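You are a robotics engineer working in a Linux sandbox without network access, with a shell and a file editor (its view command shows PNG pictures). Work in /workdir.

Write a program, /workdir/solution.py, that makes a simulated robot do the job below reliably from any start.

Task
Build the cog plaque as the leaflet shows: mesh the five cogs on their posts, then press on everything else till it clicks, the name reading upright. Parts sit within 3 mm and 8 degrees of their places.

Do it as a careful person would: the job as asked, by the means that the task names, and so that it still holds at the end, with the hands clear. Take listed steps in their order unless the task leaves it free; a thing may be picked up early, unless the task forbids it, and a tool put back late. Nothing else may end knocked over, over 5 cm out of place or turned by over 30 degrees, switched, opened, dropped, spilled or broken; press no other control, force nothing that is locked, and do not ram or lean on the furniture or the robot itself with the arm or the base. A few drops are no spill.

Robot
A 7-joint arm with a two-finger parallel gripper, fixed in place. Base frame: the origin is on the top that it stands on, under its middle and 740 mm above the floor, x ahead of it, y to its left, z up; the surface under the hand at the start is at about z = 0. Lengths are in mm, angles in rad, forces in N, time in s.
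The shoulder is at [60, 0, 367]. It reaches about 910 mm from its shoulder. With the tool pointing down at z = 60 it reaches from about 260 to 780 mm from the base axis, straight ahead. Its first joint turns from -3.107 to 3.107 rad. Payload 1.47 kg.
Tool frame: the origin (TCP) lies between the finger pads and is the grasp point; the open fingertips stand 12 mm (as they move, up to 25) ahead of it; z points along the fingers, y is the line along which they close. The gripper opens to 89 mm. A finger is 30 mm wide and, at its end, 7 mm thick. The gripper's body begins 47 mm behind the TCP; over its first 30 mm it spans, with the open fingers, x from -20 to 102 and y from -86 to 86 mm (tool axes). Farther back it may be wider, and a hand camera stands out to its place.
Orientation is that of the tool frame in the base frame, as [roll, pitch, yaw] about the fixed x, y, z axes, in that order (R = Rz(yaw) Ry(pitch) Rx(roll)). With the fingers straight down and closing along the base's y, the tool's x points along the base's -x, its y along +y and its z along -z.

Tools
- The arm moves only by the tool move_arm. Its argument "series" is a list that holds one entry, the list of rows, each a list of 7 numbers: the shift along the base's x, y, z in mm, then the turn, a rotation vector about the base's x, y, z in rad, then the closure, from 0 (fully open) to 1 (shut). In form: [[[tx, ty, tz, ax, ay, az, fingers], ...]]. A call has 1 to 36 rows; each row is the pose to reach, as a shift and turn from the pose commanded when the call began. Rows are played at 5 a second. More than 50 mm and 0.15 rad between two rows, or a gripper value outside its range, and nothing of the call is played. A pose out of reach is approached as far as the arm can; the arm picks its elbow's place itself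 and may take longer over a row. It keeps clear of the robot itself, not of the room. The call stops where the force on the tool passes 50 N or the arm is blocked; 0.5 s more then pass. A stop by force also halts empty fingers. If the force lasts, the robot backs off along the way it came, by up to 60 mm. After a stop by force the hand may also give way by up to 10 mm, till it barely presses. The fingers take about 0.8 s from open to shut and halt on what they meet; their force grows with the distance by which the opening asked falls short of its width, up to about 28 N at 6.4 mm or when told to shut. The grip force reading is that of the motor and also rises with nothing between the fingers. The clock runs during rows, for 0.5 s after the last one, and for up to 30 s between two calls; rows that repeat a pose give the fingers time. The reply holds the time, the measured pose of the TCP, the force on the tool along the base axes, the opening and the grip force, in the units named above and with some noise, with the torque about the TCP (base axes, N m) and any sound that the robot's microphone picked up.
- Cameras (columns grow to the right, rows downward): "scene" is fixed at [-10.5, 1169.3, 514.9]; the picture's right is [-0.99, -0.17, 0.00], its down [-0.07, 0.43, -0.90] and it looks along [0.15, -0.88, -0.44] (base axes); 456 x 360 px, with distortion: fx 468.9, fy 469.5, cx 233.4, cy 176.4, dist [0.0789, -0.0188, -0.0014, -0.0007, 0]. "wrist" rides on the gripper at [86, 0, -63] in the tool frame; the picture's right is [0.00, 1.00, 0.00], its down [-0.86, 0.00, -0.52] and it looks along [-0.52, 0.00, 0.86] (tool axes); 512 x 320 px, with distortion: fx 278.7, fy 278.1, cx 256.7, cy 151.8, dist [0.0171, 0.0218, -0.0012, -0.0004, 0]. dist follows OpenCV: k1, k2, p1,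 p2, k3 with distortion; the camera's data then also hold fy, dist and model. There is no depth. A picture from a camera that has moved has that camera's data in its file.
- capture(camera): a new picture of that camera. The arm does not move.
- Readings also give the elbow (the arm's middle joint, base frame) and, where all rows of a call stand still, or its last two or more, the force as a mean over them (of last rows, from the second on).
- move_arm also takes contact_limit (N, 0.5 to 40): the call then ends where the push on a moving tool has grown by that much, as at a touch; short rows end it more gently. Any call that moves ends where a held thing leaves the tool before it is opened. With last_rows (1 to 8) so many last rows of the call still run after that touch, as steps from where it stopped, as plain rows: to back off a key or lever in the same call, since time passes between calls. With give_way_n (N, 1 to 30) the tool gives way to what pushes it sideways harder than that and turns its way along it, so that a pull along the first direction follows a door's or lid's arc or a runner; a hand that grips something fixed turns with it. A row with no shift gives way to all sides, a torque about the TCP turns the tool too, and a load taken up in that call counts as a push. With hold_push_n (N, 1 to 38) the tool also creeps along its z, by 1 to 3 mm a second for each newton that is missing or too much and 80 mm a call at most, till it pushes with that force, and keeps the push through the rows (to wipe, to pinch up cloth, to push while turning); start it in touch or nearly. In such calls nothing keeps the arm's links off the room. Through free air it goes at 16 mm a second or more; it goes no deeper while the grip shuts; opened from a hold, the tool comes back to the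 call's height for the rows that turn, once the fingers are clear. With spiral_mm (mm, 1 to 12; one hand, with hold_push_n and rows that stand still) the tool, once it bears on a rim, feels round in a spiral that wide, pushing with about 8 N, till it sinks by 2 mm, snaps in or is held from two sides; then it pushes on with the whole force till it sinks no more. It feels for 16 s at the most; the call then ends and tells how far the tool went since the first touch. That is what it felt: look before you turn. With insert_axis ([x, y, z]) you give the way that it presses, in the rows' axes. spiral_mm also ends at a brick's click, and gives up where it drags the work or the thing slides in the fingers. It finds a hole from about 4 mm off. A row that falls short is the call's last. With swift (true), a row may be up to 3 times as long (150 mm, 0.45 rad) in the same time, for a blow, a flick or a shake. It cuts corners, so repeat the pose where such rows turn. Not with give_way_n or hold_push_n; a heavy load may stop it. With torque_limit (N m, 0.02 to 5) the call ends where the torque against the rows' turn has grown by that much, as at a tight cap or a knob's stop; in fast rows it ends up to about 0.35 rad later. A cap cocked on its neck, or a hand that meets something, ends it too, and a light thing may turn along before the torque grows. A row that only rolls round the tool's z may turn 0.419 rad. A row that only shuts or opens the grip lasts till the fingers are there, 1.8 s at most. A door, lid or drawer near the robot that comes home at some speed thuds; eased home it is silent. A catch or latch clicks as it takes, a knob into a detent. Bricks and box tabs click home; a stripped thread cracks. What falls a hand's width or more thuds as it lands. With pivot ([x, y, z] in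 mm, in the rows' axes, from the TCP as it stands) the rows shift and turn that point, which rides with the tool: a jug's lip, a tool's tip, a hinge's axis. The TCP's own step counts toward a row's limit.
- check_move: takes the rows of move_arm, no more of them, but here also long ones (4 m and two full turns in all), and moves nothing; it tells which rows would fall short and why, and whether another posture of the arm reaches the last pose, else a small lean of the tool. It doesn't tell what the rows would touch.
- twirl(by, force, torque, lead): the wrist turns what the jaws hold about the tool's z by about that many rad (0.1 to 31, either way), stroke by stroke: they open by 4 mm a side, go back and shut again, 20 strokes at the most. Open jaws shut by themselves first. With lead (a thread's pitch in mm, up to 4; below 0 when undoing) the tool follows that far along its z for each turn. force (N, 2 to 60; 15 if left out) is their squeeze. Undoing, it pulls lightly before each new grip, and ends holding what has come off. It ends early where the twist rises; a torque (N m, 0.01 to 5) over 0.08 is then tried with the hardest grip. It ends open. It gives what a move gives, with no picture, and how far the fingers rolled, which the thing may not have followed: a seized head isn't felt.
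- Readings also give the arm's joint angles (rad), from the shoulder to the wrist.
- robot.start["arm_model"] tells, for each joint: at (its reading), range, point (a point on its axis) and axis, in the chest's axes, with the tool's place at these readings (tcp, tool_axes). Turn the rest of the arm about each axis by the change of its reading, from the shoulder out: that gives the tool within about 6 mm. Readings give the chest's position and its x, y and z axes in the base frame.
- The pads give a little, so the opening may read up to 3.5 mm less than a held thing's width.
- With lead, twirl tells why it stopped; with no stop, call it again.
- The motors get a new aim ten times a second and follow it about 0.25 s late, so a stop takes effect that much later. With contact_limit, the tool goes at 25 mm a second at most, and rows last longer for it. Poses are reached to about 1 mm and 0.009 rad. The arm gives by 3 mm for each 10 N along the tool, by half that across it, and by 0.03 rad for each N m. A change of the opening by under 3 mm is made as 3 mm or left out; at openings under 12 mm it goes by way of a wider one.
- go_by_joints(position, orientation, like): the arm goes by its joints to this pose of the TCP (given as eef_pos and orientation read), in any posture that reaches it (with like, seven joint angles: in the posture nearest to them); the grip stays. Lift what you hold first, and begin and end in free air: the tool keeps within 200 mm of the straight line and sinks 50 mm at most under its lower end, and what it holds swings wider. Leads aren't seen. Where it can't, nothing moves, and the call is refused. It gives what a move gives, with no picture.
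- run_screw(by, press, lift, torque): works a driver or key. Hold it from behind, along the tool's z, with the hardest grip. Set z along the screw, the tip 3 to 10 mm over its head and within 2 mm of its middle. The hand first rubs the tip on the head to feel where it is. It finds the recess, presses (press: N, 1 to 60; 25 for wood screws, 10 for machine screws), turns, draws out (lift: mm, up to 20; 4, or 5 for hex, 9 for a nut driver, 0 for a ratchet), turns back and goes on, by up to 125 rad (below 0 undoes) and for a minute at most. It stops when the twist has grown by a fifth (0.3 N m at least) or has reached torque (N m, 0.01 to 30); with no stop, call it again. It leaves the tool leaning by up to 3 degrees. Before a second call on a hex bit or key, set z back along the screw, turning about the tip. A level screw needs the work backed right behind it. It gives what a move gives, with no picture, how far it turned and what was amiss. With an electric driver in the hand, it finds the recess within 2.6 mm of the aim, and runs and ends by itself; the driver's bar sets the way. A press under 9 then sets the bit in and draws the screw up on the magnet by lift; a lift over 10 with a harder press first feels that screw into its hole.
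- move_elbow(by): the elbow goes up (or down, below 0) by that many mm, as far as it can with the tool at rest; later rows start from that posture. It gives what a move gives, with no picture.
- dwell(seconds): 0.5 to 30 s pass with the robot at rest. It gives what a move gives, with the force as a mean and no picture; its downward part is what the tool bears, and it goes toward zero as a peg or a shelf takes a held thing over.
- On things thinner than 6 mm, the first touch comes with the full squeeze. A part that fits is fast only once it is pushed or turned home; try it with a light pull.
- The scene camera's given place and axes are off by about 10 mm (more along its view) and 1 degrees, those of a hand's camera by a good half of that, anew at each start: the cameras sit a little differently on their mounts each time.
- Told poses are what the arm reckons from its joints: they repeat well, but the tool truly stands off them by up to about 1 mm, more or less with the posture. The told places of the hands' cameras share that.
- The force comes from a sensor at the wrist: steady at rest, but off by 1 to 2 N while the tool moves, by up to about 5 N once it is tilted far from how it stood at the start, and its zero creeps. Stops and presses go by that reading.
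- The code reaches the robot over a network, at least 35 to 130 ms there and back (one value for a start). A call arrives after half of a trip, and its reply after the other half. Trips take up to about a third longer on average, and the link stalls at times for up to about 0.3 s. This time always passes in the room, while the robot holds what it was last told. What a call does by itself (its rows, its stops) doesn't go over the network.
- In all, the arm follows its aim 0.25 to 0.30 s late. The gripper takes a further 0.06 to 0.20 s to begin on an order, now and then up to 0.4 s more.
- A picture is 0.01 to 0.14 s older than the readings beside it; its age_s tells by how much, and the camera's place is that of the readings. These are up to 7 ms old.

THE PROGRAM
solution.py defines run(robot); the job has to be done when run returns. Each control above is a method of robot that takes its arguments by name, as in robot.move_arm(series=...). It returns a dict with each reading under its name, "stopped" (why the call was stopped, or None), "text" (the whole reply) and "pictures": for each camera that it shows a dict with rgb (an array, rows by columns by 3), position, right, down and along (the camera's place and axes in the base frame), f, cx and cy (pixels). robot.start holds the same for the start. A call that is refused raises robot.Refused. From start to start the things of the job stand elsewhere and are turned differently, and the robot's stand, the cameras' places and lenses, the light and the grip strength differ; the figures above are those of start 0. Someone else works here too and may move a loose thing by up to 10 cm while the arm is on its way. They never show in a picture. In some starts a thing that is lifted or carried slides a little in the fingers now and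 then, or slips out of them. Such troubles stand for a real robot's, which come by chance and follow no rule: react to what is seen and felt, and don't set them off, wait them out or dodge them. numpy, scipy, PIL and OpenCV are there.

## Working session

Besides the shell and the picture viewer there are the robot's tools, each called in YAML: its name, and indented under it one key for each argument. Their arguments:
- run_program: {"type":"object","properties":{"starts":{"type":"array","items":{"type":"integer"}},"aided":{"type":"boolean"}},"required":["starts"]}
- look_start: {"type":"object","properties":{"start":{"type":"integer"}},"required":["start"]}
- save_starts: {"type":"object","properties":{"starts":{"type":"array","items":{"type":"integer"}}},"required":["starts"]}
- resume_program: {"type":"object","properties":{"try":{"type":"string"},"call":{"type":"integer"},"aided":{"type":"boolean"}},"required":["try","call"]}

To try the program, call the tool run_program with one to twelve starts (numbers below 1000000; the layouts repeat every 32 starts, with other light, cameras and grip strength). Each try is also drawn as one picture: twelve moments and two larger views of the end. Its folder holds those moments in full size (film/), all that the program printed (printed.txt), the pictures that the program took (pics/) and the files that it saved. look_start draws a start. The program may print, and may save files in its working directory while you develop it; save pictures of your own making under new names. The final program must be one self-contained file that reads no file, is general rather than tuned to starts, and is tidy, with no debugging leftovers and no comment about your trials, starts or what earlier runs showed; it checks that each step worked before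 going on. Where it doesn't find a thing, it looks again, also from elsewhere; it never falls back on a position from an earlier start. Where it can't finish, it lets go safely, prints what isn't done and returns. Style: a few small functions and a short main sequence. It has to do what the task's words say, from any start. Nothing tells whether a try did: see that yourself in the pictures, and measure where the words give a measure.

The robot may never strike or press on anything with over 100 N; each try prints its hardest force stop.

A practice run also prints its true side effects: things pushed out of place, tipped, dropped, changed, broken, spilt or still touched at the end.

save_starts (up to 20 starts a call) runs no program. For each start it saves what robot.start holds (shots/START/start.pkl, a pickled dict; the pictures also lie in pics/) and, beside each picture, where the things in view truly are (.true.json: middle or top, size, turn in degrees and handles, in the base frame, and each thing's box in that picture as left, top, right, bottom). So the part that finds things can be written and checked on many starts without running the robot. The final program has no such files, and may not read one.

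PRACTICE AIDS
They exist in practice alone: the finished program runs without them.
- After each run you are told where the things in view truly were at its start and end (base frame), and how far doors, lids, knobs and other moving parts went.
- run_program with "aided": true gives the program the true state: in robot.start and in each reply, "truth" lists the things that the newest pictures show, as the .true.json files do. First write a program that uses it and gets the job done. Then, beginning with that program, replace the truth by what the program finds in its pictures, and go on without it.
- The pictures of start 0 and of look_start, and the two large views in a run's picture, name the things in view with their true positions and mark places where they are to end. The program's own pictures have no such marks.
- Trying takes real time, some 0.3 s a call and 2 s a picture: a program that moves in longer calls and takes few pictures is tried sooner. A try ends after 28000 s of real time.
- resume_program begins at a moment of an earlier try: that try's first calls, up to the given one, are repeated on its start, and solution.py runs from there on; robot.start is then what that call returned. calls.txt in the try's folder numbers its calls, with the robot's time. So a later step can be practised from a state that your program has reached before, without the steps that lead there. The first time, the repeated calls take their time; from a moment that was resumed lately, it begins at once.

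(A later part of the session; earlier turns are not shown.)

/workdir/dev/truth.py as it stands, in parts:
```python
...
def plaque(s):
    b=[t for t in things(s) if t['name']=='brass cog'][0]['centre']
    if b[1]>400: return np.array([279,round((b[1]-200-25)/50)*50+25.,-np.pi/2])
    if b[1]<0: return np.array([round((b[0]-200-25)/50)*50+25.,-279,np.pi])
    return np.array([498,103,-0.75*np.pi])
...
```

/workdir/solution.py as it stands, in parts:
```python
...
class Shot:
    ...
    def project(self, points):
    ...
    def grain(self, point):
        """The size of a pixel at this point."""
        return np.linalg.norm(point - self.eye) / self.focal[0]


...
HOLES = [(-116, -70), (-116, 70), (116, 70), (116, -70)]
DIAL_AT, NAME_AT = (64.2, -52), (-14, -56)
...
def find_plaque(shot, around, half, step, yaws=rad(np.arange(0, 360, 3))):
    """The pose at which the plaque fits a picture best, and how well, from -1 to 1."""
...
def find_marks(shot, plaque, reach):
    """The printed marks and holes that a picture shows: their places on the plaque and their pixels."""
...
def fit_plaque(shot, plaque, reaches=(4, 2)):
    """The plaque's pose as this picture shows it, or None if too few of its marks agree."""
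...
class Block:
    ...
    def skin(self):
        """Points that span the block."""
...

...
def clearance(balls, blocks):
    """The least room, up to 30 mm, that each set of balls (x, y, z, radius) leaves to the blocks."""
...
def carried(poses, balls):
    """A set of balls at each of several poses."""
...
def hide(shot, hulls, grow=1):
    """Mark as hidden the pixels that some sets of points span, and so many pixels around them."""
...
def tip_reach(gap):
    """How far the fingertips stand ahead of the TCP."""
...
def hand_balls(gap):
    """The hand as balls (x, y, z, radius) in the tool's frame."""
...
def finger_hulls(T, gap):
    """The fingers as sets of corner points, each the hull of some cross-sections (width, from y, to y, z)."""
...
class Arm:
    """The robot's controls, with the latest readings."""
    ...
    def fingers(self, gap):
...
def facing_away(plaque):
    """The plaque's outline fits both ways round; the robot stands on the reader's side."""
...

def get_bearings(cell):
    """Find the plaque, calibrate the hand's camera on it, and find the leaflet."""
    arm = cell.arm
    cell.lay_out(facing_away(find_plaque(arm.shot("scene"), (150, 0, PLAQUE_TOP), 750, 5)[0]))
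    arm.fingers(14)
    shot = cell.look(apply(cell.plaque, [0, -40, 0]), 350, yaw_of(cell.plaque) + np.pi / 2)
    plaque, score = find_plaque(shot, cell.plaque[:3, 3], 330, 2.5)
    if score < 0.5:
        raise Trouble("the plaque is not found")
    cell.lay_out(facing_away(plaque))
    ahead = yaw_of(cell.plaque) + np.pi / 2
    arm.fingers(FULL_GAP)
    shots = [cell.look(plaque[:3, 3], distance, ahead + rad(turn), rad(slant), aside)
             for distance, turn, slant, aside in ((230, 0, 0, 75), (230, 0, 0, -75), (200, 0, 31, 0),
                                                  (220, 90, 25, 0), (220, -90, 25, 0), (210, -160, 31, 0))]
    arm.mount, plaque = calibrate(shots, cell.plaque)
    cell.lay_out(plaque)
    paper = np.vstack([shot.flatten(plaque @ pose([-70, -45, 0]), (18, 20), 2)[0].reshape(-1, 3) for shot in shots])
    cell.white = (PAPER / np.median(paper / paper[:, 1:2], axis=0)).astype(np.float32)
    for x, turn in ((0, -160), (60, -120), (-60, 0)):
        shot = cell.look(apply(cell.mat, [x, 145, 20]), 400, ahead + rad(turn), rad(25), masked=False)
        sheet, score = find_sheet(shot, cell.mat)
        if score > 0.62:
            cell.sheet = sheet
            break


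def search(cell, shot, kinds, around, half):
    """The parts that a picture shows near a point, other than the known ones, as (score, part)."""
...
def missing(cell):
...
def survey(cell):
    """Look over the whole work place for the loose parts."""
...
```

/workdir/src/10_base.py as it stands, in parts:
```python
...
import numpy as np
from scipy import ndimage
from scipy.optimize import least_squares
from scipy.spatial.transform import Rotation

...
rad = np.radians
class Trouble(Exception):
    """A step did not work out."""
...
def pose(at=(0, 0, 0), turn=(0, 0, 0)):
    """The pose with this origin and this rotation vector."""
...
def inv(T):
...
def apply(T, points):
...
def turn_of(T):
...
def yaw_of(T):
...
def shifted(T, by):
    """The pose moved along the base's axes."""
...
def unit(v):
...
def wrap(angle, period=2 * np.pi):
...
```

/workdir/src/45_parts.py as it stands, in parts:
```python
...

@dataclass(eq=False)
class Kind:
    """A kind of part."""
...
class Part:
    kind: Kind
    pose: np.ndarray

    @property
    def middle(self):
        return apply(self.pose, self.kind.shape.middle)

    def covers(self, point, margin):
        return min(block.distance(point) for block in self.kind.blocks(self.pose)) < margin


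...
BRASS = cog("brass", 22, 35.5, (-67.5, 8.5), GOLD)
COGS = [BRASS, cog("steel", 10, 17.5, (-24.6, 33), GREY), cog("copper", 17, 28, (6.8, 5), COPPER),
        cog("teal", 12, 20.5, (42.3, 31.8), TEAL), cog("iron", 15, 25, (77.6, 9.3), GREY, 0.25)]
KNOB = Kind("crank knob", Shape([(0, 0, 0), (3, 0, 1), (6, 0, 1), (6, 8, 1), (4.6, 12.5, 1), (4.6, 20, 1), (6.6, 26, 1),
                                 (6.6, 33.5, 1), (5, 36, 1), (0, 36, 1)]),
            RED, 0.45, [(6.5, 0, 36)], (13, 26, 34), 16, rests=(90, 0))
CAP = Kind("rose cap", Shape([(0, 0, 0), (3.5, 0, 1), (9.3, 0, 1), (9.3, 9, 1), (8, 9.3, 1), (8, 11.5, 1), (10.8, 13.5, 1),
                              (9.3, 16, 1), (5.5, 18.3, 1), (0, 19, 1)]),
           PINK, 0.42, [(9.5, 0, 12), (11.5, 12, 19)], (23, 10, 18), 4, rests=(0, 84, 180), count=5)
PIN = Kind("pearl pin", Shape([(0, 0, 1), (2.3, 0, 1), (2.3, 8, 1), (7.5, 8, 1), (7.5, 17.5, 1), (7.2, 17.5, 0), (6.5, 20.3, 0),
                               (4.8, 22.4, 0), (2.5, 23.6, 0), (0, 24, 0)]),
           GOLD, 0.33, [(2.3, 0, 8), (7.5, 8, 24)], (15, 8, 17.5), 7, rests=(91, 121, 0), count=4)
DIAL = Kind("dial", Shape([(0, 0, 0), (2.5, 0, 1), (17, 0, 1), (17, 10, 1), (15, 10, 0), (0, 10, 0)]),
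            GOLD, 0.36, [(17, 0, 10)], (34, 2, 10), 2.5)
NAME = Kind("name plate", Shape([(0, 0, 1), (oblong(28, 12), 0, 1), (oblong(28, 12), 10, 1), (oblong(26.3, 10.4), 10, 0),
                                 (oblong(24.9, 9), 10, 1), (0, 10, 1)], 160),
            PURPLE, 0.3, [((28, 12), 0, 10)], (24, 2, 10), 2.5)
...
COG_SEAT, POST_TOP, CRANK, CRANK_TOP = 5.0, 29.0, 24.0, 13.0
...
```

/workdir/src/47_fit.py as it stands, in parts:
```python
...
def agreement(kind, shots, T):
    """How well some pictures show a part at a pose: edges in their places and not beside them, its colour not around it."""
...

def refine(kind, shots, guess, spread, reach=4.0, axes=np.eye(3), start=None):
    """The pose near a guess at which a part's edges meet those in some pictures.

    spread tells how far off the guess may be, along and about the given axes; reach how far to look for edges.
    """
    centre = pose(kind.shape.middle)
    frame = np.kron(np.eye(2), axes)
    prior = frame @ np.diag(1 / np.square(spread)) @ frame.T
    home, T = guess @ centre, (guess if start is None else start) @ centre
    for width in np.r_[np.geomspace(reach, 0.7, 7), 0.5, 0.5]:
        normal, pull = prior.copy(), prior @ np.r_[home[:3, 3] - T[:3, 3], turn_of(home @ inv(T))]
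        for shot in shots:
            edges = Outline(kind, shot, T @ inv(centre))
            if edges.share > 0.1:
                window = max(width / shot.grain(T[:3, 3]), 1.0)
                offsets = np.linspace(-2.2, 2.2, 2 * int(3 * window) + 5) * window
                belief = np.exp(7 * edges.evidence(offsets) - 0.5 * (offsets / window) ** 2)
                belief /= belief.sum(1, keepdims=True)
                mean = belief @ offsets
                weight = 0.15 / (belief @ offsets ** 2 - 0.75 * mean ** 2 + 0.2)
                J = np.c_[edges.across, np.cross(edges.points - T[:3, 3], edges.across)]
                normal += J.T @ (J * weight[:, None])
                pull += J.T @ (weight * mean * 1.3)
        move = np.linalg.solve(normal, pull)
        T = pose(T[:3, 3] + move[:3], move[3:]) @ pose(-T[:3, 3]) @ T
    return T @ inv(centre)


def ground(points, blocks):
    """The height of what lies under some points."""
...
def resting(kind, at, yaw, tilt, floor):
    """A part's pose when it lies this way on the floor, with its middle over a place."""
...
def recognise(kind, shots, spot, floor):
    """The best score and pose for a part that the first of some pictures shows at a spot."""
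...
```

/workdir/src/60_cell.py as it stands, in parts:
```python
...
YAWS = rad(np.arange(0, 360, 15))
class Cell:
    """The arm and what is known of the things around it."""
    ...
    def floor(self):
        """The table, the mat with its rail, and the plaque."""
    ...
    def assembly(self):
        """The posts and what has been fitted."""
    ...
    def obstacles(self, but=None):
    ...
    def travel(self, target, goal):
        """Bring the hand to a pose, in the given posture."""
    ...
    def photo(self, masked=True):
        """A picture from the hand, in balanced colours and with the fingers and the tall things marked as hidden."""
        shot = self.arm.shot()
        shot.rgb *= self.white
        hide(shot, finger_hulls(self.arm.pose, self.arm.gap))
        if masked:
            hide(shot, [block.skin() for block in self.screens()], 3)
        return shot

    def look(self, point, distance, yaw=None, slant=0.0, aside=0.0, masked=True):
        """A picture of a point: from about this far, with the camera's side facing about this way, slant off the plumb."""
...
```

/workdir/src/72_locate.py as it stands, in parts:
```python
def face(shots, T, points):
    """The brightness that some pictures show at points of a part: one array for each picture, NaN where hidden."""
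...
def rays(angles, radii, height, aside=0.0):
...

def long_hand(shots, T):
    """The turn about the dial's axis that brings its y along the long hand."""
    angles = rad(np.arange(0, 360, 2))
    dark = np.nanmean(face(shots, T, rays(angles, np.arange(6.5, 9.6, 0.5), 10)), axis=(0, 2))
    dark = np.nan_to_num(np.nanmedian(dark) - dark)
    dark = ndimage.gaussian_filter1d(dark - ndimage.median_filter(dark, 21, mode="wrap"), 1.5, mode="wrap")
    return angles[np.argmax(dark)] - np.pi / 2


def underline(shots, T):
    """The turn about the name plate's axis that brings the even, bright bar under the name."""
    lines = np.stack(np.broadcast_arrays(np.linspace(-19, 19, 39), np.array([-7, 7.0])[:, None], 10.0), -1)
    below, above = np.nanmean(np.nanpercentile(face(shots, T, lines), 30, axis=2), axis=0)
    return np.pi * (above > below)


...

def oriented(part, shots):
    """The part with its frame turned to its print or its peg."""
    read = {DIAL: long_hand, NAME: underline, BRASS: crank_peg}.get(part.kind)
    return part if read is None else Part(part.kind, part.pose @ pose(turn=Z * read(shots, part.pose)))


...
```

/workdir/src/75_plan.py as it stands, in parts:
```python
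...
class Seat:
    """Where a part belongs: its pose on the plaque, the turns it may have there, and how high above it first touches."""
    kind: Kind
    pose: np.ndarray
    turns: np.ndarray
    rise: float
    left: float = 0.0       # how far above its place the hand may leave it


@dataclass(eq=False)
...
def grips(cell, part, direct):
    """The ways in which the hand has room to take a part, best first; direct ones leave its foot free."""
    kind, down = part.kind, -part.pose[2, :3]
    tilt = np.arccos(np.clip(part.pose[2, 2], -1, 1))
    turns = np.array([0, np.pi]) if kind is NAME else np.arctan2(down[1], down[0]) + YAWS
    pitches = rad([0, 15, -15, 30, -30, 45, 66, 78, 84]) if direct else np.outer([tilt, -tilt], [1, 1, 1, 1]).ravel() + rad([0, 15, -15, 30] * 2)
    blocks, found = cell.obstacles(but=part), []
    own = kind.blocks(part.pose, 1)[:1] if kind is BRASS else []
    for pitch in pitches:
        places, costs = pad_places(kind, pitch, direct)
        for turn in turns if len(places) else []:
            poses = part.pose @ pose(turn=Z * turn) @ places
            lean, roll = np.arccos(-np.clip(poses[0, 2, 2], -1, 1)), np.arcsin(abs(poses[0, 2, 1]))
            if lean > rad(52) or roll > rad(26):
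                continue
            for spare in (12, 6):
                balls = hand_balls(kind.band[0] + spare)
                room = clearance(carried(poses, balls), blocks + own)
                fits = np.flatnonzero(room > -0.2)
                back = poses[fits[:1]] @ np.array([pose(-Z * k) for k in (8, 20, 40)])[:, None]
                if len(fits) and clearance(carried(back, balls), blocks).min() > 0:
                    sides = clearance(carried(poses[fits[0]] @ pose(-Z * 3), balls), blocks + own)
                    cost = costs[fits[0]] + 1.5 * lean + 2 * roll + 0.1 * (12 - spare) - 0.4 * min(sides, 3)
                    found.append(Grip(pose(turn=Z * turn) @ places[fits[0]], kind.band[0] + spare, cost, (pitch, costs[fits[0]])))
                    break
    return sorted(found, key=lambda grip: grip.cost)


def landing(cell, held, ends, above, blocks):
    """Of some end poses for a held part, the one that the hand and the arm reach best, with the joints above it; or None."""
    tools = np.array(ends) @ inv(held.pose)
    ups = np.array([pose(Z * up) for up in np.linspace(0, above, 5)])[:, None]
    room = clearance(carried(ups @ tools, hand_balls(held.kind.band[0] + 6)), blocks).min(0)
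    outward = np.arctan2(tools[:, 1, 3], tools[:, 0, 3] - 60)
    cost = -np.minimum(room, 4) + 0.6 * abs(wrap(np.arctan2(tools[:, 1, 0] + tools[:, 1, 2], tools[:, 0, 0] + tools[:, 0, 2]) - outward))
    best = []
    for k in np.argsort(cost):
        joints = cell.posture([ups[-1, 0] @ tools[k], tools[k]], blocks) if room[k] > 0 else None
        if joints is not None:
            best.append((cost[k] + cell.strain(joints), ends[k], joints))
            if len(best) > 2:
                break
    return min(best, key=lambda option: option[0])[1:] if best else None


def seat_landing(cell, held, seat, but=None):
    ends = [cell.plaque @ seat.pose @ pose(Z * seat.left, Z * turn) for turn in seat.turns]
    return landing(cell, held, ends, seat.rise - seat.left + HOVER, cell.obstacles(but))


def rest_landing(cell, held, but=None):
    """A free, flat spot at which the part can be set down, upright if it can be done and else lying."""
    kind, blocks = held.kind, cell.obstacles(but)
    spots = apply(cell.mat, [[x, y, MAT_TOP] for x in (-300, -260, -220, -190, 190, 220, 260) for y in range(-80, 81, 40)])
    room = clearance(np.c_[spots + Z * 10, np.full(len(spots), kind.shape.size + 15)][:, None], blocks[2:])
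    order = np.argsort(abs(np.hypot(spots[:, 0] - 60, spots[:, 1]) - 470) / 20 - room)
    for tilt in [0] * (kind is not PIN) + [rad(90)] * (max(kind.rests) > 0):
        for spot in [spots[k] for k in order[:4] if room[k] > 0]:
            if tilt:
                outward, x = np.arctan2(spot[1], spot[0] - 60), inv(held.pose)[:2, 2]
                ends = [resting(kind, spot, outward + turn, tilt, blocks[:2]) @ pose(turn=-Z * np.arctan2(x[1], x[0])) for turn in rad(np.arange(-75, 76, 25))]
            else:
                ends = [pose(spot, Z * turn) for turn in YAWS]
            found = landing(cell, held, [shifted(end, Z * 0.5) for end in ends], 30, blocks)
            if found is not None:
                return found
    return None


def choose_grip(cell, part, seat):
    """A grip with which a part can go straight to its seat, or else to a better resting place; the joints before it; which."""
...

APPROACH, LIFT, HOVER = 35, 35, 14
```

View /workdir/runs/012_start0/film.png

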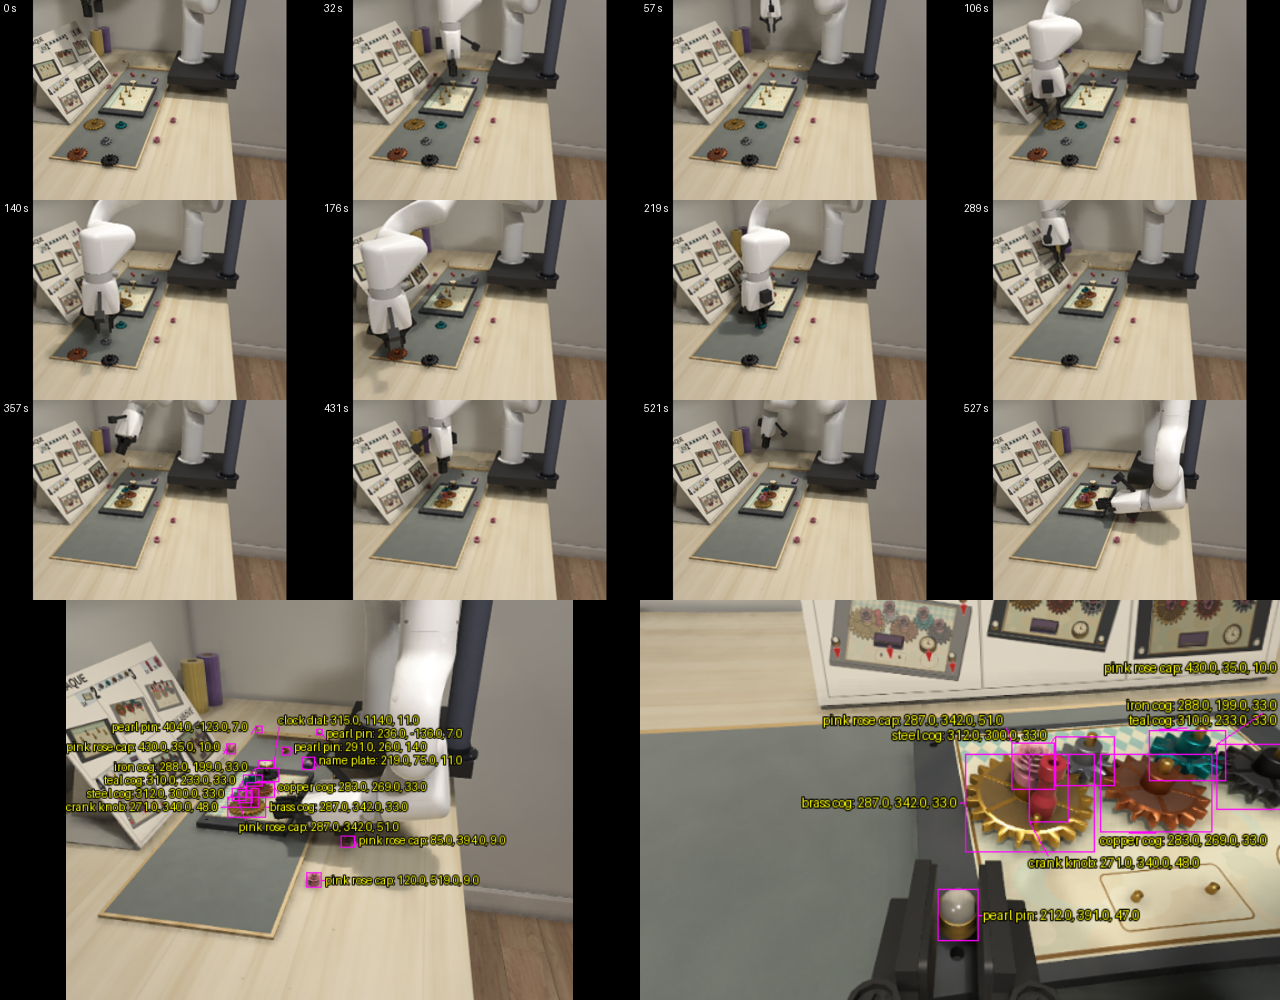

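```bash
cd /workdir && cp -r src /tmp/src_bak1 && python3 - <<'E'
def sub(p,a,b,cnt=1):
    s=open(p).read(); assert a in s,(p,a); open(p,'w').write(s.replace(a,b))
sub('src/10_base.py',"from scipy import ndimage\n","from scipy import ndimage\nfrom scipy.linalg import block_diag\n")
sub('src/47_fit.py',"def refine(kind, shots, guess, spread, reach=4.0, axes=np.eye(3), start=None):","def refine(kind, shots, guess, spread, reach=4.0, axes=np.eye(6), start=None):")
sub('src/47_fit.py',"    frame = np.kron(np.eye(2), axes)\n    prior = frame @ np.diag(1 / np.square(spread)) @ frame.T\n","    prior = axes @ np.diag(1 / np.square(spread)) @ axes.T\n")
sub('src/45_parts.py',"    pose: np.ndarray\n\n    @property","    pose: np.ndarray\n    setbacks: int = 0\n\n    @property")
sub('src/45_parts.py',"(23, 10, 18), 4,","(22, 10, 18), 4,")
sub('src/60_cell.py',"        hide(shot, finger_hulls(self.arm.pose, self.arm.gap))\n","        hide(shot, finger_hulls(self.arm.pose, self.arm.gap))\n")
s=open('src/72_locate.py').read()
a=s.index('def long_hand'); b=s.index('def underline')
s=s[:a]+'''def long_hand(shots, T):
    """The turn about the dial's axis that brings its y along the long hand, which points at an hour mark."""
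    angles = rad(np.arange(0, 360, 2))
    hands, marks = (np.nanmean(face(shots, T, rays(angles, np.arange(low, high, 0.5), 10)), axis=(0, 2))
                    for low, high in ((6.5, 9.6), (11, 13.1)))
    hands, marks = (np.nan_to_num(np.nanmedian(light) - light) for light in (hands, marks))
    hands, marks = (dark - ndimage.median_filter(dark, 21, mode="wrap") for dark in (hands, marks))
    hand = angles[np.argmax(ndimage.gaussian_filter1d(hands, 1.5, mode="wrap"))]
    return hand + wrap(np.angle(marks @ np.exp(12j * angles)) / 12 - hand, np.pi / 6) - np.pi / 2


'''+s[b:]
a=s.index('def oriented')
s=s[:a]+'''def oriented(kind, shots, T):
    """A part's pose, turned to its print or its peg."""
    read = {DIAL: long_hand, NAME: underline, BRASS: crank_peg}.get(kind)
    return T if read is None else T @ pose(turn=Z * read(shots, T))


def bedded(kind, shots, T, floor):
    """A part that lies wholly on one level is at one of its resting tilts; its pose is fitted anew with that."""
    middle, axis, points = apply(T, kind.shape.middle), T[:3, 2], apply(T, kind.shape.points[::7])
    levels = ground(middle + (points - middle) * 1.05, floor)
    tilt = np.arccos(np.clip(axis[2], -1, 1))
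    rest = rad(kind.rests)[np.argmin(abs(rad(kind.rests) - tilt))]
    if np.ptp(levels) > 1 or abs(tilt - rest) > rad(8 if kind.teeth else 17) or abs(points[:, 2].min() - levels[0]) > 5:
        return T
    T = pose(middle, unit(np.cross(Z, axis)) * (rest - tilt)) @ pose(-middle) @ T
    T = shifted(T, Z * (levels[0] - apply(T, kind.shape.points)[:, 2].min()))
    return refine(kind, shots, T, [3, 3, 0.1, 0.001, 0.001, 0.2], 1.5)


def top_view(cell, spot):
    return cell.look(spot, 175, np.arctan2(spot[1], spot[0] - 60), rad(12))


def side_view(cell, spot):
    return cell.look(spot, 160, yaw_of(cell.arm.pose) + np.copysign(1.2, cell.arm.joints[6]), rad(42))


def examine(cell, part):
    """Measure a loose part from two sides. Returns whether it is still about there; if not, it is forgotten."""
    kind = part.kind
    cell.loose.remove(part)
    shots = [top_view(cell, part.middle)]
    score, T = recognise(kind, shots, part.middle, cell.floor())
    found = [(score, Part(kind, T))] if score > kind.least else []
    if score < kind.least + 0.1:
        hide(shots[0], [block.skin() for block in cell.assembly()], 2)
        found += search(cell, shots[0], [kind], part.middle, 130)
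    found = [(score - np.linalg.norm(seen.middle - part.middle) / 150, seen) for score, seen in found
             if not any(other.covers(seen.middle, 4) for other in cell.loose)]
    if not found:
        return False
    spot = max(found, key=lambda both: both[0])[1].middle
    shots.append(side_view(cell, spot))
    score, T = recognise(kind, shots, spot, cell.floor())
    log("examine", shots[0].n, [round(agreement(kind, [shot], T), 2) for shot in shots], "tilt", tilt_deg(T))
    if min(agreement(kind, [shot], T) for shot in shots) < 0.7 * kind.least:
        return False
    T = refine(kind, shots, T, [3, 3, 3, 0.15, 0.15, 0.2], 1.5)
    part.pose = oriented(kind, shots, bedded(kind, shots, T, cell.floor()))
    cell.loose.append(part)
    return True


def locate(cell, kind):
    """A loose part of a kind, freshly measured: the least troublesome and most upright one."""
    for looked in range(3):
        if looked:
            survey(cell)
        for part in sorted((part for part in cell.loose if part.kind is kind), key=lambda part: part.setbacks - part.pose[2, 2] / 3):
            if examine(cell, part):
                return part
    raise Trouble(f"no {kind.name} is found")


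def plaque_is_steady(cell, shot):
    """Whether a picture shows some of the plaque's marks, and shows them where they are thought to be."""
    places, pixels = find_marks(shot, cell.plaque, 3)
    points = apply(cell.plaque, places)
    off = np.linalg.norm(shot.project(points) - pixels, axis=1) * [shot.grain(point) for point in points]
    log("marks", off)
    return len(off) >= 2 and np.median(off) < 0.8


def find_plaque_again(cell):
    for turn in rad([90, 0, 180]):
        shot = cell.look(cell.plaque[:3, 3], 260, yaw_of(cell.plaque) + turn)
        seen = fit_plaque(shot, cell.plaque)
        if seen is None:
            seen = fit_plaque(shot, facing_away(find_plaque(shot, cell.plaque[:3, 3], 300, 2)[0]), (5, 4, 2))
        if seen is not None:
            log("plaque again", v6(inv(cell.plaque) @ seen))
            cell.plaque = shifted(seen, Z * (cell.plaque[2, 3] - seen[2, 3]))
            return
    raise Trouble("the plaque is not seen")
'''
open('src/72_locate.py','w').write(s)

s=open('src/75_plan.py').read()
s=s.replace("\n\nAPPROACH, LIFT, HOVER = 35, 35, 14\n","")
s=s.replace("@dataclass(eq=False)\nclass Seat:","APPROACH, LIFT, HOVER = 35, 35, 14\n\n\n@dataclass(eq=False)\nclass Seat:")
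s=s.replace('''    left: float = 0.0       # how far above its place the hand may leave it
''','''    left: float = 0.0       # how far above its place the hand may leave it
    lean: float = 0.0       # how far it may lean as it goes in, to keep a level hand off the table
''')
s=s.replace('''def landing(cell, held, ends, above, blocks):
    """Of some end poses for a held part, the one that the hand and the arm reach best, with the joints above it; or None."""
    tools = np.array(ends) @ inv(held.pose)
''','''def landing(cell, held, gap, ends, above, blocks):
    """Of some end poses for a frame in the hand, the one that the arm reaches best, with the joints above it; or None."""
    tools = np.array(ends) @ inv(held)
''').replace("hand_balls(held.kind.band[0] + 6)), blocks).min(0)","hand_balls(gap)), blocks).min(0)")
s=s.replace('''    ends = [cell.plaque @ seat.pose @ pose(Z * seat.left, Z * turn) for turn in seat.turns]
    return landing(cell, held, ends, seat.rise - seat.left + HOVER, cell.obstacles(but))''','''    fingers = inv(held.pose)[:3, 2]
    lean = pose(turn=unit(np.cross(Z, fingers)) * np.clip(np.arccos(-fingers[2]) - rad(67), 0, seat.lean))
    ends = [cell.plaque @ seat.pose @ pose(Z * seat.left, Z * turn) @ lean for turn in seat.turns]
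    return landing(cell, held.pose, held.kind.band[0] + 6, ends, seat.rise - seat.left + HOVER, cell.obstacles(but))''')
s=s.replace("found = landing(cell, held, [shifted","found = landing(cell, held.pose, kind.band[0] + 6, [shifted")
s=s.replace("[0, 15, -15, 30, -30, 45, 66, 78, 84]","[0, 15, -15, 30, -30, 45, 66, 74, 78, 84]")
open('src/75_plan.py','w').write(s)
E
cat > src/80_act.py <<'E'


# ---------------------------------------------------------------- handling

def holds(arm, kind):
    return abs(arm.gap - kind.band[0] + 0.4) < 2.2


def squeezed(T, kind):
    """A part's pose in the tool's frame once the pads have centred it and set it square."""
    middle = apply(T, Z * np.mean(kind.band[1:]))
    turn = np.cross(T[:3, 1] * np.sign(T[1, 1]), Y) if kind is NAME else np.cross(T[:3, 2], unit(T[:3, 2] * [1, 0, 1]))
    return pose(middle * [1, 0, 1], turn) @ pose(-middle) @ T


def pick(cell, part, grip, joints):
    """Take a part, after a last look that it still lies there."""
    arm, kind = cell.arm, part.kind
    arm.fingers(grip.opening + 14)
    cell.travel(part.pose @ grip.pose @ pose(-Z * APPROACH), joints)
    shot = cell.photo()
    seen = refine(kind, [shot], part.pose, [2, 2, 0.2, 0.005, 0.005, 0.05], 3)
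    log("last look", shot.n, round(agreement(kind, [shot], seen), 2), seen[:3, 3] - part.pose[:3, 3])
    if agreement(kind, [shot], seen) < 0.7 * kind.least or np.linalg.norm(seen[:3, 3] - part.pose[:3, 3]) > 3.5:
        raise Trouble(f"the {kind.name} is no longer where it was seen")
    part.pose, T = seen, seen @ grip.pose
    arm.fingers(grip.opening)
    arm.line(T @ pose(-Z * 20))
    arm.line(T @ pose(-Z * 5), step=4, contact_limit=4)
    low = clearance(carried(T, hand_balls(grip.opening)[:28]), cell.floor()) < 1.2
    arm.line(T @ pose(Z * 2.5 * low), step=2, contact_limit=3)
    short = -(inv(T) @ arm.pose)[2, 3]
    if short < 2:
        arm.fingers(0)
    say(arm, f"short {short:.1f} shut")
    if short >= 2 or not holds(arm, kind):
        arm.fingers(grip.opening)
        arm.line(T @ pose(-Z * APPROACH), step=12)
        raise Trouble(f"the fingers did not get round the {kind.name}")
    cell.loose.remove(part)
    cell.held = Part(kind, squeezed(inv(arm.pose) @ part.pose, kind), part.setbacks)
    arm.line(shifted(arm.pose, Z * LIFT), step=12)
    if not holds(arm, kind):
        raise Trouble(f"the {kind.name} has slipped out")


def check_hold(cell):
    """Measure how the part sits between the fingers. Returns the picture."""
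    arm, held = cell.arm, cell.held
    if not holds(arm, held.kind):
        raise Trouble(f"the {held.kind.name} has slipped out")
    shot, T = cell.photo(), arm.pose @ held.pose
    across, sight = arm.pose[:3, 1], unit(apply(T, held.kind.shape.middle) - shot.eye)
    axes = block_diag(*(np.c_[np.cross(across, way), across, way] for way in (sight, T[:3, 2])))
    seen = refine(held.kind, [shot], T, [2, 1.2, 0.1, 0.01, 0.03, 0.06], 3, axes)
    score = agreement(held.kind, [shot], seen)
    log("in hand", shot.n, f"{score:.2f}", (seen[:3, 3] - T[:3, 3]) @ axes[:3, :3], np.degrees(turn_of(seen @ inv(T))) @ axes[3:, 3:], v6(held.pose))
    if score > 0.6 * held.kind.least:
        held.pose = inv(arm.pose) @ seen
    return shot


def let_go(cell):
    """Open the fingers a little and lift them off the part. Returns the part."""
    arm, part = cell.arm, cell.held
    part.pose, cell.held = arm.pose @ part.pose, None
    arm.fingers(part.kind.band[0] + 6)
    arm.line(shifted(arm.pose, Z * 45), step=12)
    return part


def set_down(cell):
    """Put the held part on a free spot of the mat."""
    arm = cell.arm
    found = rest_landing(cell, cell.held)
    if found is None:
        raise Trouble(f"there is no place to set the {cell.held.kind.name} down")
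    end, joints = found
    cell.travel(shifted(end, Z * 30) @ inv(cell.held.pose), joints)
    check_hold(cell)
    arm.line(shifted(end, Z * 12) @ inv(cell.held.pose))
    arm.line(shifted(end, -Z * 4) @ inv(cell.held.pose), step=2, contact_limit=3)
    cell.loose.append(let_go(cell))


def free_hand(cell):
    """Empty the hand after a step that went wrong."""
    arm, part = cell.arm, cell.held
    if part is None:
        return
    if arm.gap > 3:
        try:
            return set_down(cell)
        except Trouble:
            if arm.gap > 3:
                arm.line(shifted(arm.pose, -Z * arm.pose[2, 3]), step=5, contact_limit=3)
    part = let_go(cell)
    part.pose = resting(part.kind, part.middle, 0, 0, cell.floor())
    cell.loose.append(part)


def push(cell, force, **options):
    return cell.arm.line(cell.arm.pose, rest=2, hold_push_n=force, insert_axis=[0, 0, -1], **options)


def off_seat(cell, seat):
    """How far the held part's foot is beside its place, and how far above it."""
    x, y, z = (inv(cell.plaque @ seat.pose) @ cell.arm.pose @ cell.held.pose)[:3, 3]
    return np.hypot(x, y), z


def hover(cell, seat):
    """Bring the held part over its seat, making sure of the hold and of the plaque. Returns the pose to go for."""
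    for checked in (False, True):
        found = seat_landing(cell, cell.held, seat)
        if found is None:
            raise Trouble(f"the {seat.kind.name} cannot be brought to its place as it is held")
        end, joints = found
        cell.travel(shifted(end, Z * (seat.rise - seat.left + HOVER)) @ inv(cell.held.pose), joints)
        if plaque_is_steady(cell, check_hold(cell)) or checked:
            return end
        find_plaque_again(cell)


def engage(cell, seat):
    """Feel the held part onto its post or into its hole."""
    arm = cell.arm
    for width in (3.5, 5):
        mouth = shifted(hover(cell, seat), Z * (seat.rise - seat.left))
        arm.line(shifted(mouth, Z * 3) @ inv(cell.held.pose), step=4, contact_limit=4)
        push(cell, 5, spiral_mm=width)
        beside, above = off_seat(cell, seat)
        say(arm, f"engage beside {beside:.1f} above {above:.1f} {v6(inv(mouth) @ arm.pose @ cell.held.pose)}")
        if holds(arm, seat.kind) and beside < 4.5 and above < seat.rise - 2.3:
            return
        arm.line(shifted(arm.pose, Z * (seat.rise + HOVER - above)), step=6)
    raise Trouble(f"the {seat.kind.name} does not find its place")


def mesh(cell, seat):
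    """Turn a cog that stands on its neighbour's teeth until it drops between them."""
    arm = cell.arm
    for share in (0.25, -0.5, 0.75, -0.35, -0.3, None):
        if off_seat(cell, seat)[1] < 2.5:
            return
        if share:
            foot = (arm.pose @ cell.held.pose)[:3, 3]
            arm.line(pose(foot + Z * 2.5, Z * share * 2 * np.pi / seat.kind.teeth) @ pose(-foot) @ arm.pose)
            push(cell, 4, spiral_mm=1)
            say(arm, f"mesh {off_seat(cell, seat)}")
    arm.line(shifted(arm.pose, Z * (seat.rise + 5)), step=6)
    raise Trouble(f"the {seat.kind.name} does not mesh")


def push_till_click(cell, forces, clicks):
    """Push ever harder until a further click is heard. Returns whether one was."""
    for force in forces:
        if cell.arm.clicks == clicks:
            push(cell, force)
            say(cell.arm, f"push {force}")
    return cell.arm.clicks > clicks


def press(cell, seat, part, clicks):
    """Press a part that stands in its seat home with the shut fingertips."""
    arm, kind = cell.arm, seat.kind
    top = apply(cell.plaque @ seat.pose, Z * kind.shape.levels[-1])
    tips = pose(Z * tip_reach(0), Y * np.pi)
    found = landing(cell, tips, 0, [pose(top, Z * turn) for turn in YAWS], 35, cell.obstacles(but=part))
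    if found is None:
        raise Trouble(f"there is no room to press the {kind.name}")
    T = found[0] @ inv(tips)
    arm.fingers(0)
    cell.travel(shifted(T, Z * 35), found[1])
    shot = cell.photo()
    upright = cell.plaque @ seat.pose @ pose(Z * 2, Z * yaw_of(inv(cell.plaque @ seat.pose) @ part.pose))
    seen = refine(kind, [shot], upright, [0.7, 0.7, 1.5, 0.05, 0.05, 0.05], 3)
    log("before press", shot.n, round(agreement(kind, [shot], seen), 2), v6(inv(upright) @ seen))
    if agreement(kind, [shot], seen) < 0.8 * kind.least:
        raise Trouble(f"the {kind.name} does not stand in its place")
    arm.line(shifted(T, Z * 10))
    arm.line(shifted(T, -Z * 3), step=3, contact_limit=3)
    say(arm, f"touch {arm.pose[2, 3] - T[2, 3]:.1f}")
    clicked = push_till_click(cell, (8, 14, 21, 28, 35), clicks)
    arm.line(shifted(arm.pose, Z * 35), step=12)
    if not clicked:
        raise Trouble(f"the {kind.name} does not click")


def seat_part(cell, seat):
    """Fit the held part, and note it as fitted."""
    arm, kind, clicks = cell.arm, seat.kind, cell.arm.clicks
    engage(cell, seat)
    if kind.teeth:
        mesh(cell, seat)
    elif kind is not PIN:
        push_till_click(cell, (12, 18, 24), clicks)
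    part = let_go(cell)
    cell.loose.append(part)
    if not kind.teeth and arm.clicks == clicks:
        press(cell, seat, part, clicks)
    cell.loose.remove(part)
    home = cell.plaque @ seat.pose
    T = home @ pose(turn=Z * yaw_of(inv(home) @ part.pose))
    if kind.teeth:
        shot = cell.photo()
        seen = refine(kind, [shot], T, [0.7, 0.7, 0.3, 0.005, 0.005, 0.06], 2)
        log("after", shot.n, round(agreement(kind, [shot], seen), 2), v6(inv(T) @ seen))
        T = seen if agreement(kind, [shot], seen) > 0.7 * kind.least else T
    cell.fitted.append(Part(kind, seat.pose @ pose(turn=Z * yaw_of(inv(home) @ T))))
E
cat > src/85_main.py <<'E'


# ---------------------------------------------------------------- the job

STEPS = ([(kind, kind.post) for kind in COGS] + [(KNOB, BRASS.post)] + [(CAP, kind.post) for kind in COGS]
         + [(PIN, hole) for hole in HOLES] + [(DIAL, DIAL_AT), (NAME, NAME_AT)])
ANY_TURN, NO_TURN = rad(np.arange(0, 360, 10)), np.zeros(1)


def cog_seat(cell, kind):
    """A cog's seat, with its teeth turned to fall between those of the cog before it."""
    if kind is BRASS:
        return Seat(kind, pose([*kind.post, COG_SEAT]), NO_TURN, POST_TOP - COG_SEAT)
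    before = cell.fitted[-1]
    x, y = np.subtract(kind.post, before.kind.post)
    line = np.arctan2(y, x)
    turn = line + np.pi - (np.pi - before.kind.teeth * (line - yaw_of(before.pose))) / kind.teeth
    return Seat(kind, pose([*kind.post, COG_SEAT], Z * turn), np.arange(kind.teeth) * 2 * np.pi / kind.teeth, POST_TOP - COG_SEAT)


def knob_seat(cell):
    """The knob's seat, on the peg of the brass cog as that stands now."""
    brass = cell.fitted[0]
    T = cell.plaque @ brass.pose
    shots = [top_view(cell, T[:3, 3]), side_view(cell, T[:3, 3])]
    fits = [refine(BRASS, shots, T @ pose(turn=Z * turn), [1, 1, 0.5, 0.005, 0.005, 0.2], 2) for turn in (0, -0.1, 0.1)]
    T = oriented(BRASS, shots, max(fits, key=lambda fit: agreement(BRASS, shots, fit)))
    log("crank", shots[0].n, v6(inv(cell.plaque @ brass.pose) @ T))
    brass.pose = pose(brass.pose[:3, 3], Z * yaw_of(inv(cell.plaque) @ T))
    return Seat(KNOB, brass.pose @ pose([CRANK, 0, 6]), ANY_TURN, CRANK_TOP - 6, 1)


def seat_for(cell, kind, place):
    if kind.teeth:
        return cog_seat(cell, kind)
    if kind is KNOB:
        return knob_seat(cell)
    if kind is CAP:
        return Seat(kind, pose([*place, 22]), ANY_TURN, POST_TOP - 22)
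    if kind is PIN:
        return Seat(kind, pose([*place, -8]), ANY_TURN, 8, 4, rad(11))
    return Seat(kind, pose([*place, 0]), NO_TURN, 6)


def install(cell, kind, place):
    """Fit one part, setting it down and taking it anew where its grip does not serve or something goes wrong."""
    for _ in range(8):
        try:
            log("==", kind.name, place, cell.arm.reply["t"])
            seat = seat_for(cell, kind, place)
            part = locate(cell, kind)
            part.setbacks += 1
            grip, joints, direct = choose_grip(cell, part, seat)
            log("at", part.middle, "tilt", tilt_deg(part.pose), "yaw", round(np.degrees(yaw_of(part.pose)), 1), "pitch", round(np.degrees(grip.key[0])), inv(grip.pose)[:3, 3], grip.opening, direct)
            pick(cell, part, grip, joints)
            if direct:
                return seat_part(cell, seat)
            cell.held.setbacks -= 2
            set_down(cell)
        except Trouble as trouble:
            print(f"{trouble}; trying again")
            free_hand(cell)
    raise Trouble(f"the {kind.name} could not be fitted")


def run(robot):
    cell = Cell(robot)
    try:
        get_bearings(cell)
        log("bearings", cell.arm.reply["t"], v6(cell.arm.mount), v6(cell.plaque), cell.sheet is not None)
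        survey(cell)
        log("survey", cell.arm.reply["t"], [kind.name for kind in missing(cell)])
        for kind, place in STEPS:
            install(cell, kind, place)
    except Trouble as trouble:
        print(f"Stopped: {trouble}. Not fitted: {', '.join(kind.name for kind, _ in STEPS[len(cell.fitted):])}.")
    cell.arm.line(shifted(cell.arm.pose, Z * 60))
    final_look(cell)
E
cat > dev/devtail.py <<'E'

# ---- dev only
np.set_printoptions(precision=1, suppress=True, linewidth=200)
_logf=open('log.txt','w')
def log(*a): print(*a,file=_logf,flush=True)
_print=print
def print(*a,**k):
    _print(*a,**k)
    if not k: log('!!',*a)
def v6(T): return np.r_[T[:3,3],np.degrees(turn_of(T))]
def tilt_deg(T): return round(float(np.degrees(np.arccos(np.clip(T[2,2],-1,1)))))
def say(a,tag=''):
    r=a.reply; extra=[l for l in r['text'].split('\n') if not l.startswith(('t:','eef','orient','contact_f','ft_t','finger_','joint','elbow','chest','mean f'))]
    log(tag,'t',r['t'],a.pose[:3,3],'F',a.force,'gap',a.gap,r['finger_force'],extra or '')
def keep(a,name,cam='wrist'):
    s=a.shot(cam); cv2.imwrite(name+'.png',s.rgb[:,:,::-1].astype(np.uint8)); return s
import pickle
_photo=Cell.photo
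def _logged(self,*a):
    s=_photo(self,*a); _logged.n+=1
    d=dict(s.__dict__); d['rgb']=np.round(s.rgb/self.white).astype(np.uint8); d['white']=self.white
    d['plaque']=self.plaque; d['mat']=self.mat; d['sheet']=self.sheet; d['joints']=self.arm.joints; d['t']=self.arm.reply['t']; d['closure']=self.arm.closure
    enc=lambda p:(p.kind.name,p.pose,p.setbacks)
    d['loose']=[enc(p) for p in self.loose]; d['fitted']=[enc(p) for p in self.fitted]; d['held']=self.held and enc(self.held)
    pickle.dump((d,self.arm.pose,self.arm.gap),open(f'p{_logged.n:03d}.pk','wb')); s.n=_logged.n; return s
_logged.n=0
Cell.photo=_logged
_read=Arm.read
def _rd(self,reply):
    st=_read(self,reply)
    odd=[l for l in reply['text'].split('\n') if l.startswith('heard') and 'snap' not in l]
    if odd or st and not any(w in st for w in('it sank','as much as was asked')): log('?? t',reply['t'],self.pose[:3,3],'gap',self.gap,st,odd)
    return st
Arm.read=_rd
def final_look(cell):
    if cell.plaque is not None:
        cell.arm.fingers(80); s=cell.look(cell.plaque[:3,3]+Z*10,215,yaw_of(cell.plaque)+np.pi/2,rad(15)); cv2.imwrite('final.png',np.clip(s.rgb[:,:,::-1],0,255).astype(np.uint8))
        log('final',s.n,cell.arm.reply['t'],'clicks',cell.arm.clicks)
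E
: > dev/none.py; sh dev/mk.sh none.py; python3 -c "import ast;ast.parse(open('solution.py').read())"; sed -i 's/^for _f in sorted(glob.glob(.\/workdir\/src\/\[0-8\]\*.py.)): exec/def log(*a): print(*a)\ndef tilt_deg(T): return round(float(np.degrees(np.arccos(np.clip(T[2,2],-1,1)))))\n&/' dev/load.py; head -5 dev/load.py
```

```text
import glob,pickle,json,time,sys
def log(*a): print(*a)
def tilt_deg(T): return round(float(np.degrees(np.arccos(np.clip(T[2,2],-1,1)))))
for _f in sorted(glob.glob('/workdir/src/[0-8]*.py')): exec(compile(open(_f).read(),_f,'exec'))
np.set_printoptions(precision=2, suppress=True, linewidth=170)
```

run_program:
  starts: [0]

```text
start 0: the program ran to its end; ended at 1078 s after 664 calls; force stops 4, the hardest at 68 N; side effects: none; picture: runs/013_start0/film.png
truly, at the start (base frame, mm): brass cog middle [349.0, 475.0, 15.0], turned -90.0 degrees; steel cog middle [274.0, 560.0, 15.0], turned -67.0 degrees; copper cog middle [334.0, 631.0, 15.0], turned 71.0 degrees; teal cog middle [257.0, 465.0, 15.0], turned -21.0 degrees; iron cog middle [232.0, 640.0, 15.0], turned 32.0 degrees; pink rose cap middle [165.0, 297.0, 15.0], turned -69.0 degrees; pink rose cap middle [404.0, 184.0, 15.0], turned 96.0 degrees; pink rose cap middle [120.0, 519.0, 9.0], turned -38.0 degrees; pink rose cap middle [430.0, 35.0, 10.0], turned -68.0 degrees; pink rose cap middle [85.0, 394.0, 9.0], turned 113.0 degrees; pearl pin middle [236.0, -136.0, 7.0], turned 9.0 degrees; pearl pin middle [288.0, 27.0, 13.0], turned -113.0 degrees; pearl pin middle [446.0, -165.0, 8.0], turned 96.0 degrees; pearl pin middle [404.0, -123.0, 7.0], turned -142.0 degrees; crank knob middle [342.0, 28.0, 12.0], turned -56.0 degrees; clock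 dial middle [315.0, 114.0, 11.0], turned 0.0 degrees
truly, at the end (base frame, mm): brass cog middle [159.0, 358.0, 33.0], turned -67.0 degrees; steel cog middle [193.0, 323.0, 33.0], turned -123.0 degrees; copper cog middle [173.0, 286.0, 33.0], turned 136.0 degrees; teal cog middle [207.0, 258.0, 33.0], turned -30.0 degrees; iron cog middle [195.0, 218.0, 33.0], turned -29.0 degrees; pink rose cap middle [160.0, 358.0, 51.0], turned -133.0 degrees; pink rose cap middle [195.0, 218.0, 51.0], turned -125.0 degrees; pink rose cap middle [193.0, 323.0, 51.0], turned 92.0 degrees; pink rose cap middle [207.0, 258.0, 51.0], turned 46.0 degrees; pink rose cap middle [173.0, 286.0, 51.0], turned 135.0 degrees; pearl pin middle [197.0, 494.0, 13.0], turned -17.0 degrees; pearl pin middle [296.0, 408.0, 8.0], turned -156.0 degrees; pearl pin middle [208.0, 421.0, 23.0], turned 163.0 degrees; pearl pin middle [72.0, 387.0, 23.0], turned 31.0 degrees; crank knob middle [168.0, 337.0, 48.0], turned 93.0 degrees; clock dial middle [245.0, 147.0, 11.0], turned 14.0 degrees
the move was refused: it found no way there; nothing moved; trying again
the move was stopped: the force on the tool passed its limit at 61 N (the readings are from after the stop); the commanded pose is now the measured one; trying again
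the rose cap does not find its place; trying again
the move was refused: it found no way there; nothing moved; trying again
the move was refused: it found no way there; nothing moved; trying again
the move was refused: it found no way there; nothing moved; trying again
the pearl pin cannot be gripped; trying again
the move was refused: it found no way there; nothing moved; trying again
the pearl pin cannot be gripped; trying again
the move was refused: it found no way there; nothing moved; trying again
the pearl pin cannot be gripped; trying again
the move was refused: it found no way there; nothing moved; trying again
Stopped: the pearl pin could not be fitted. Not fitted: pearl pin, pearl pin, dial, name plate.
```

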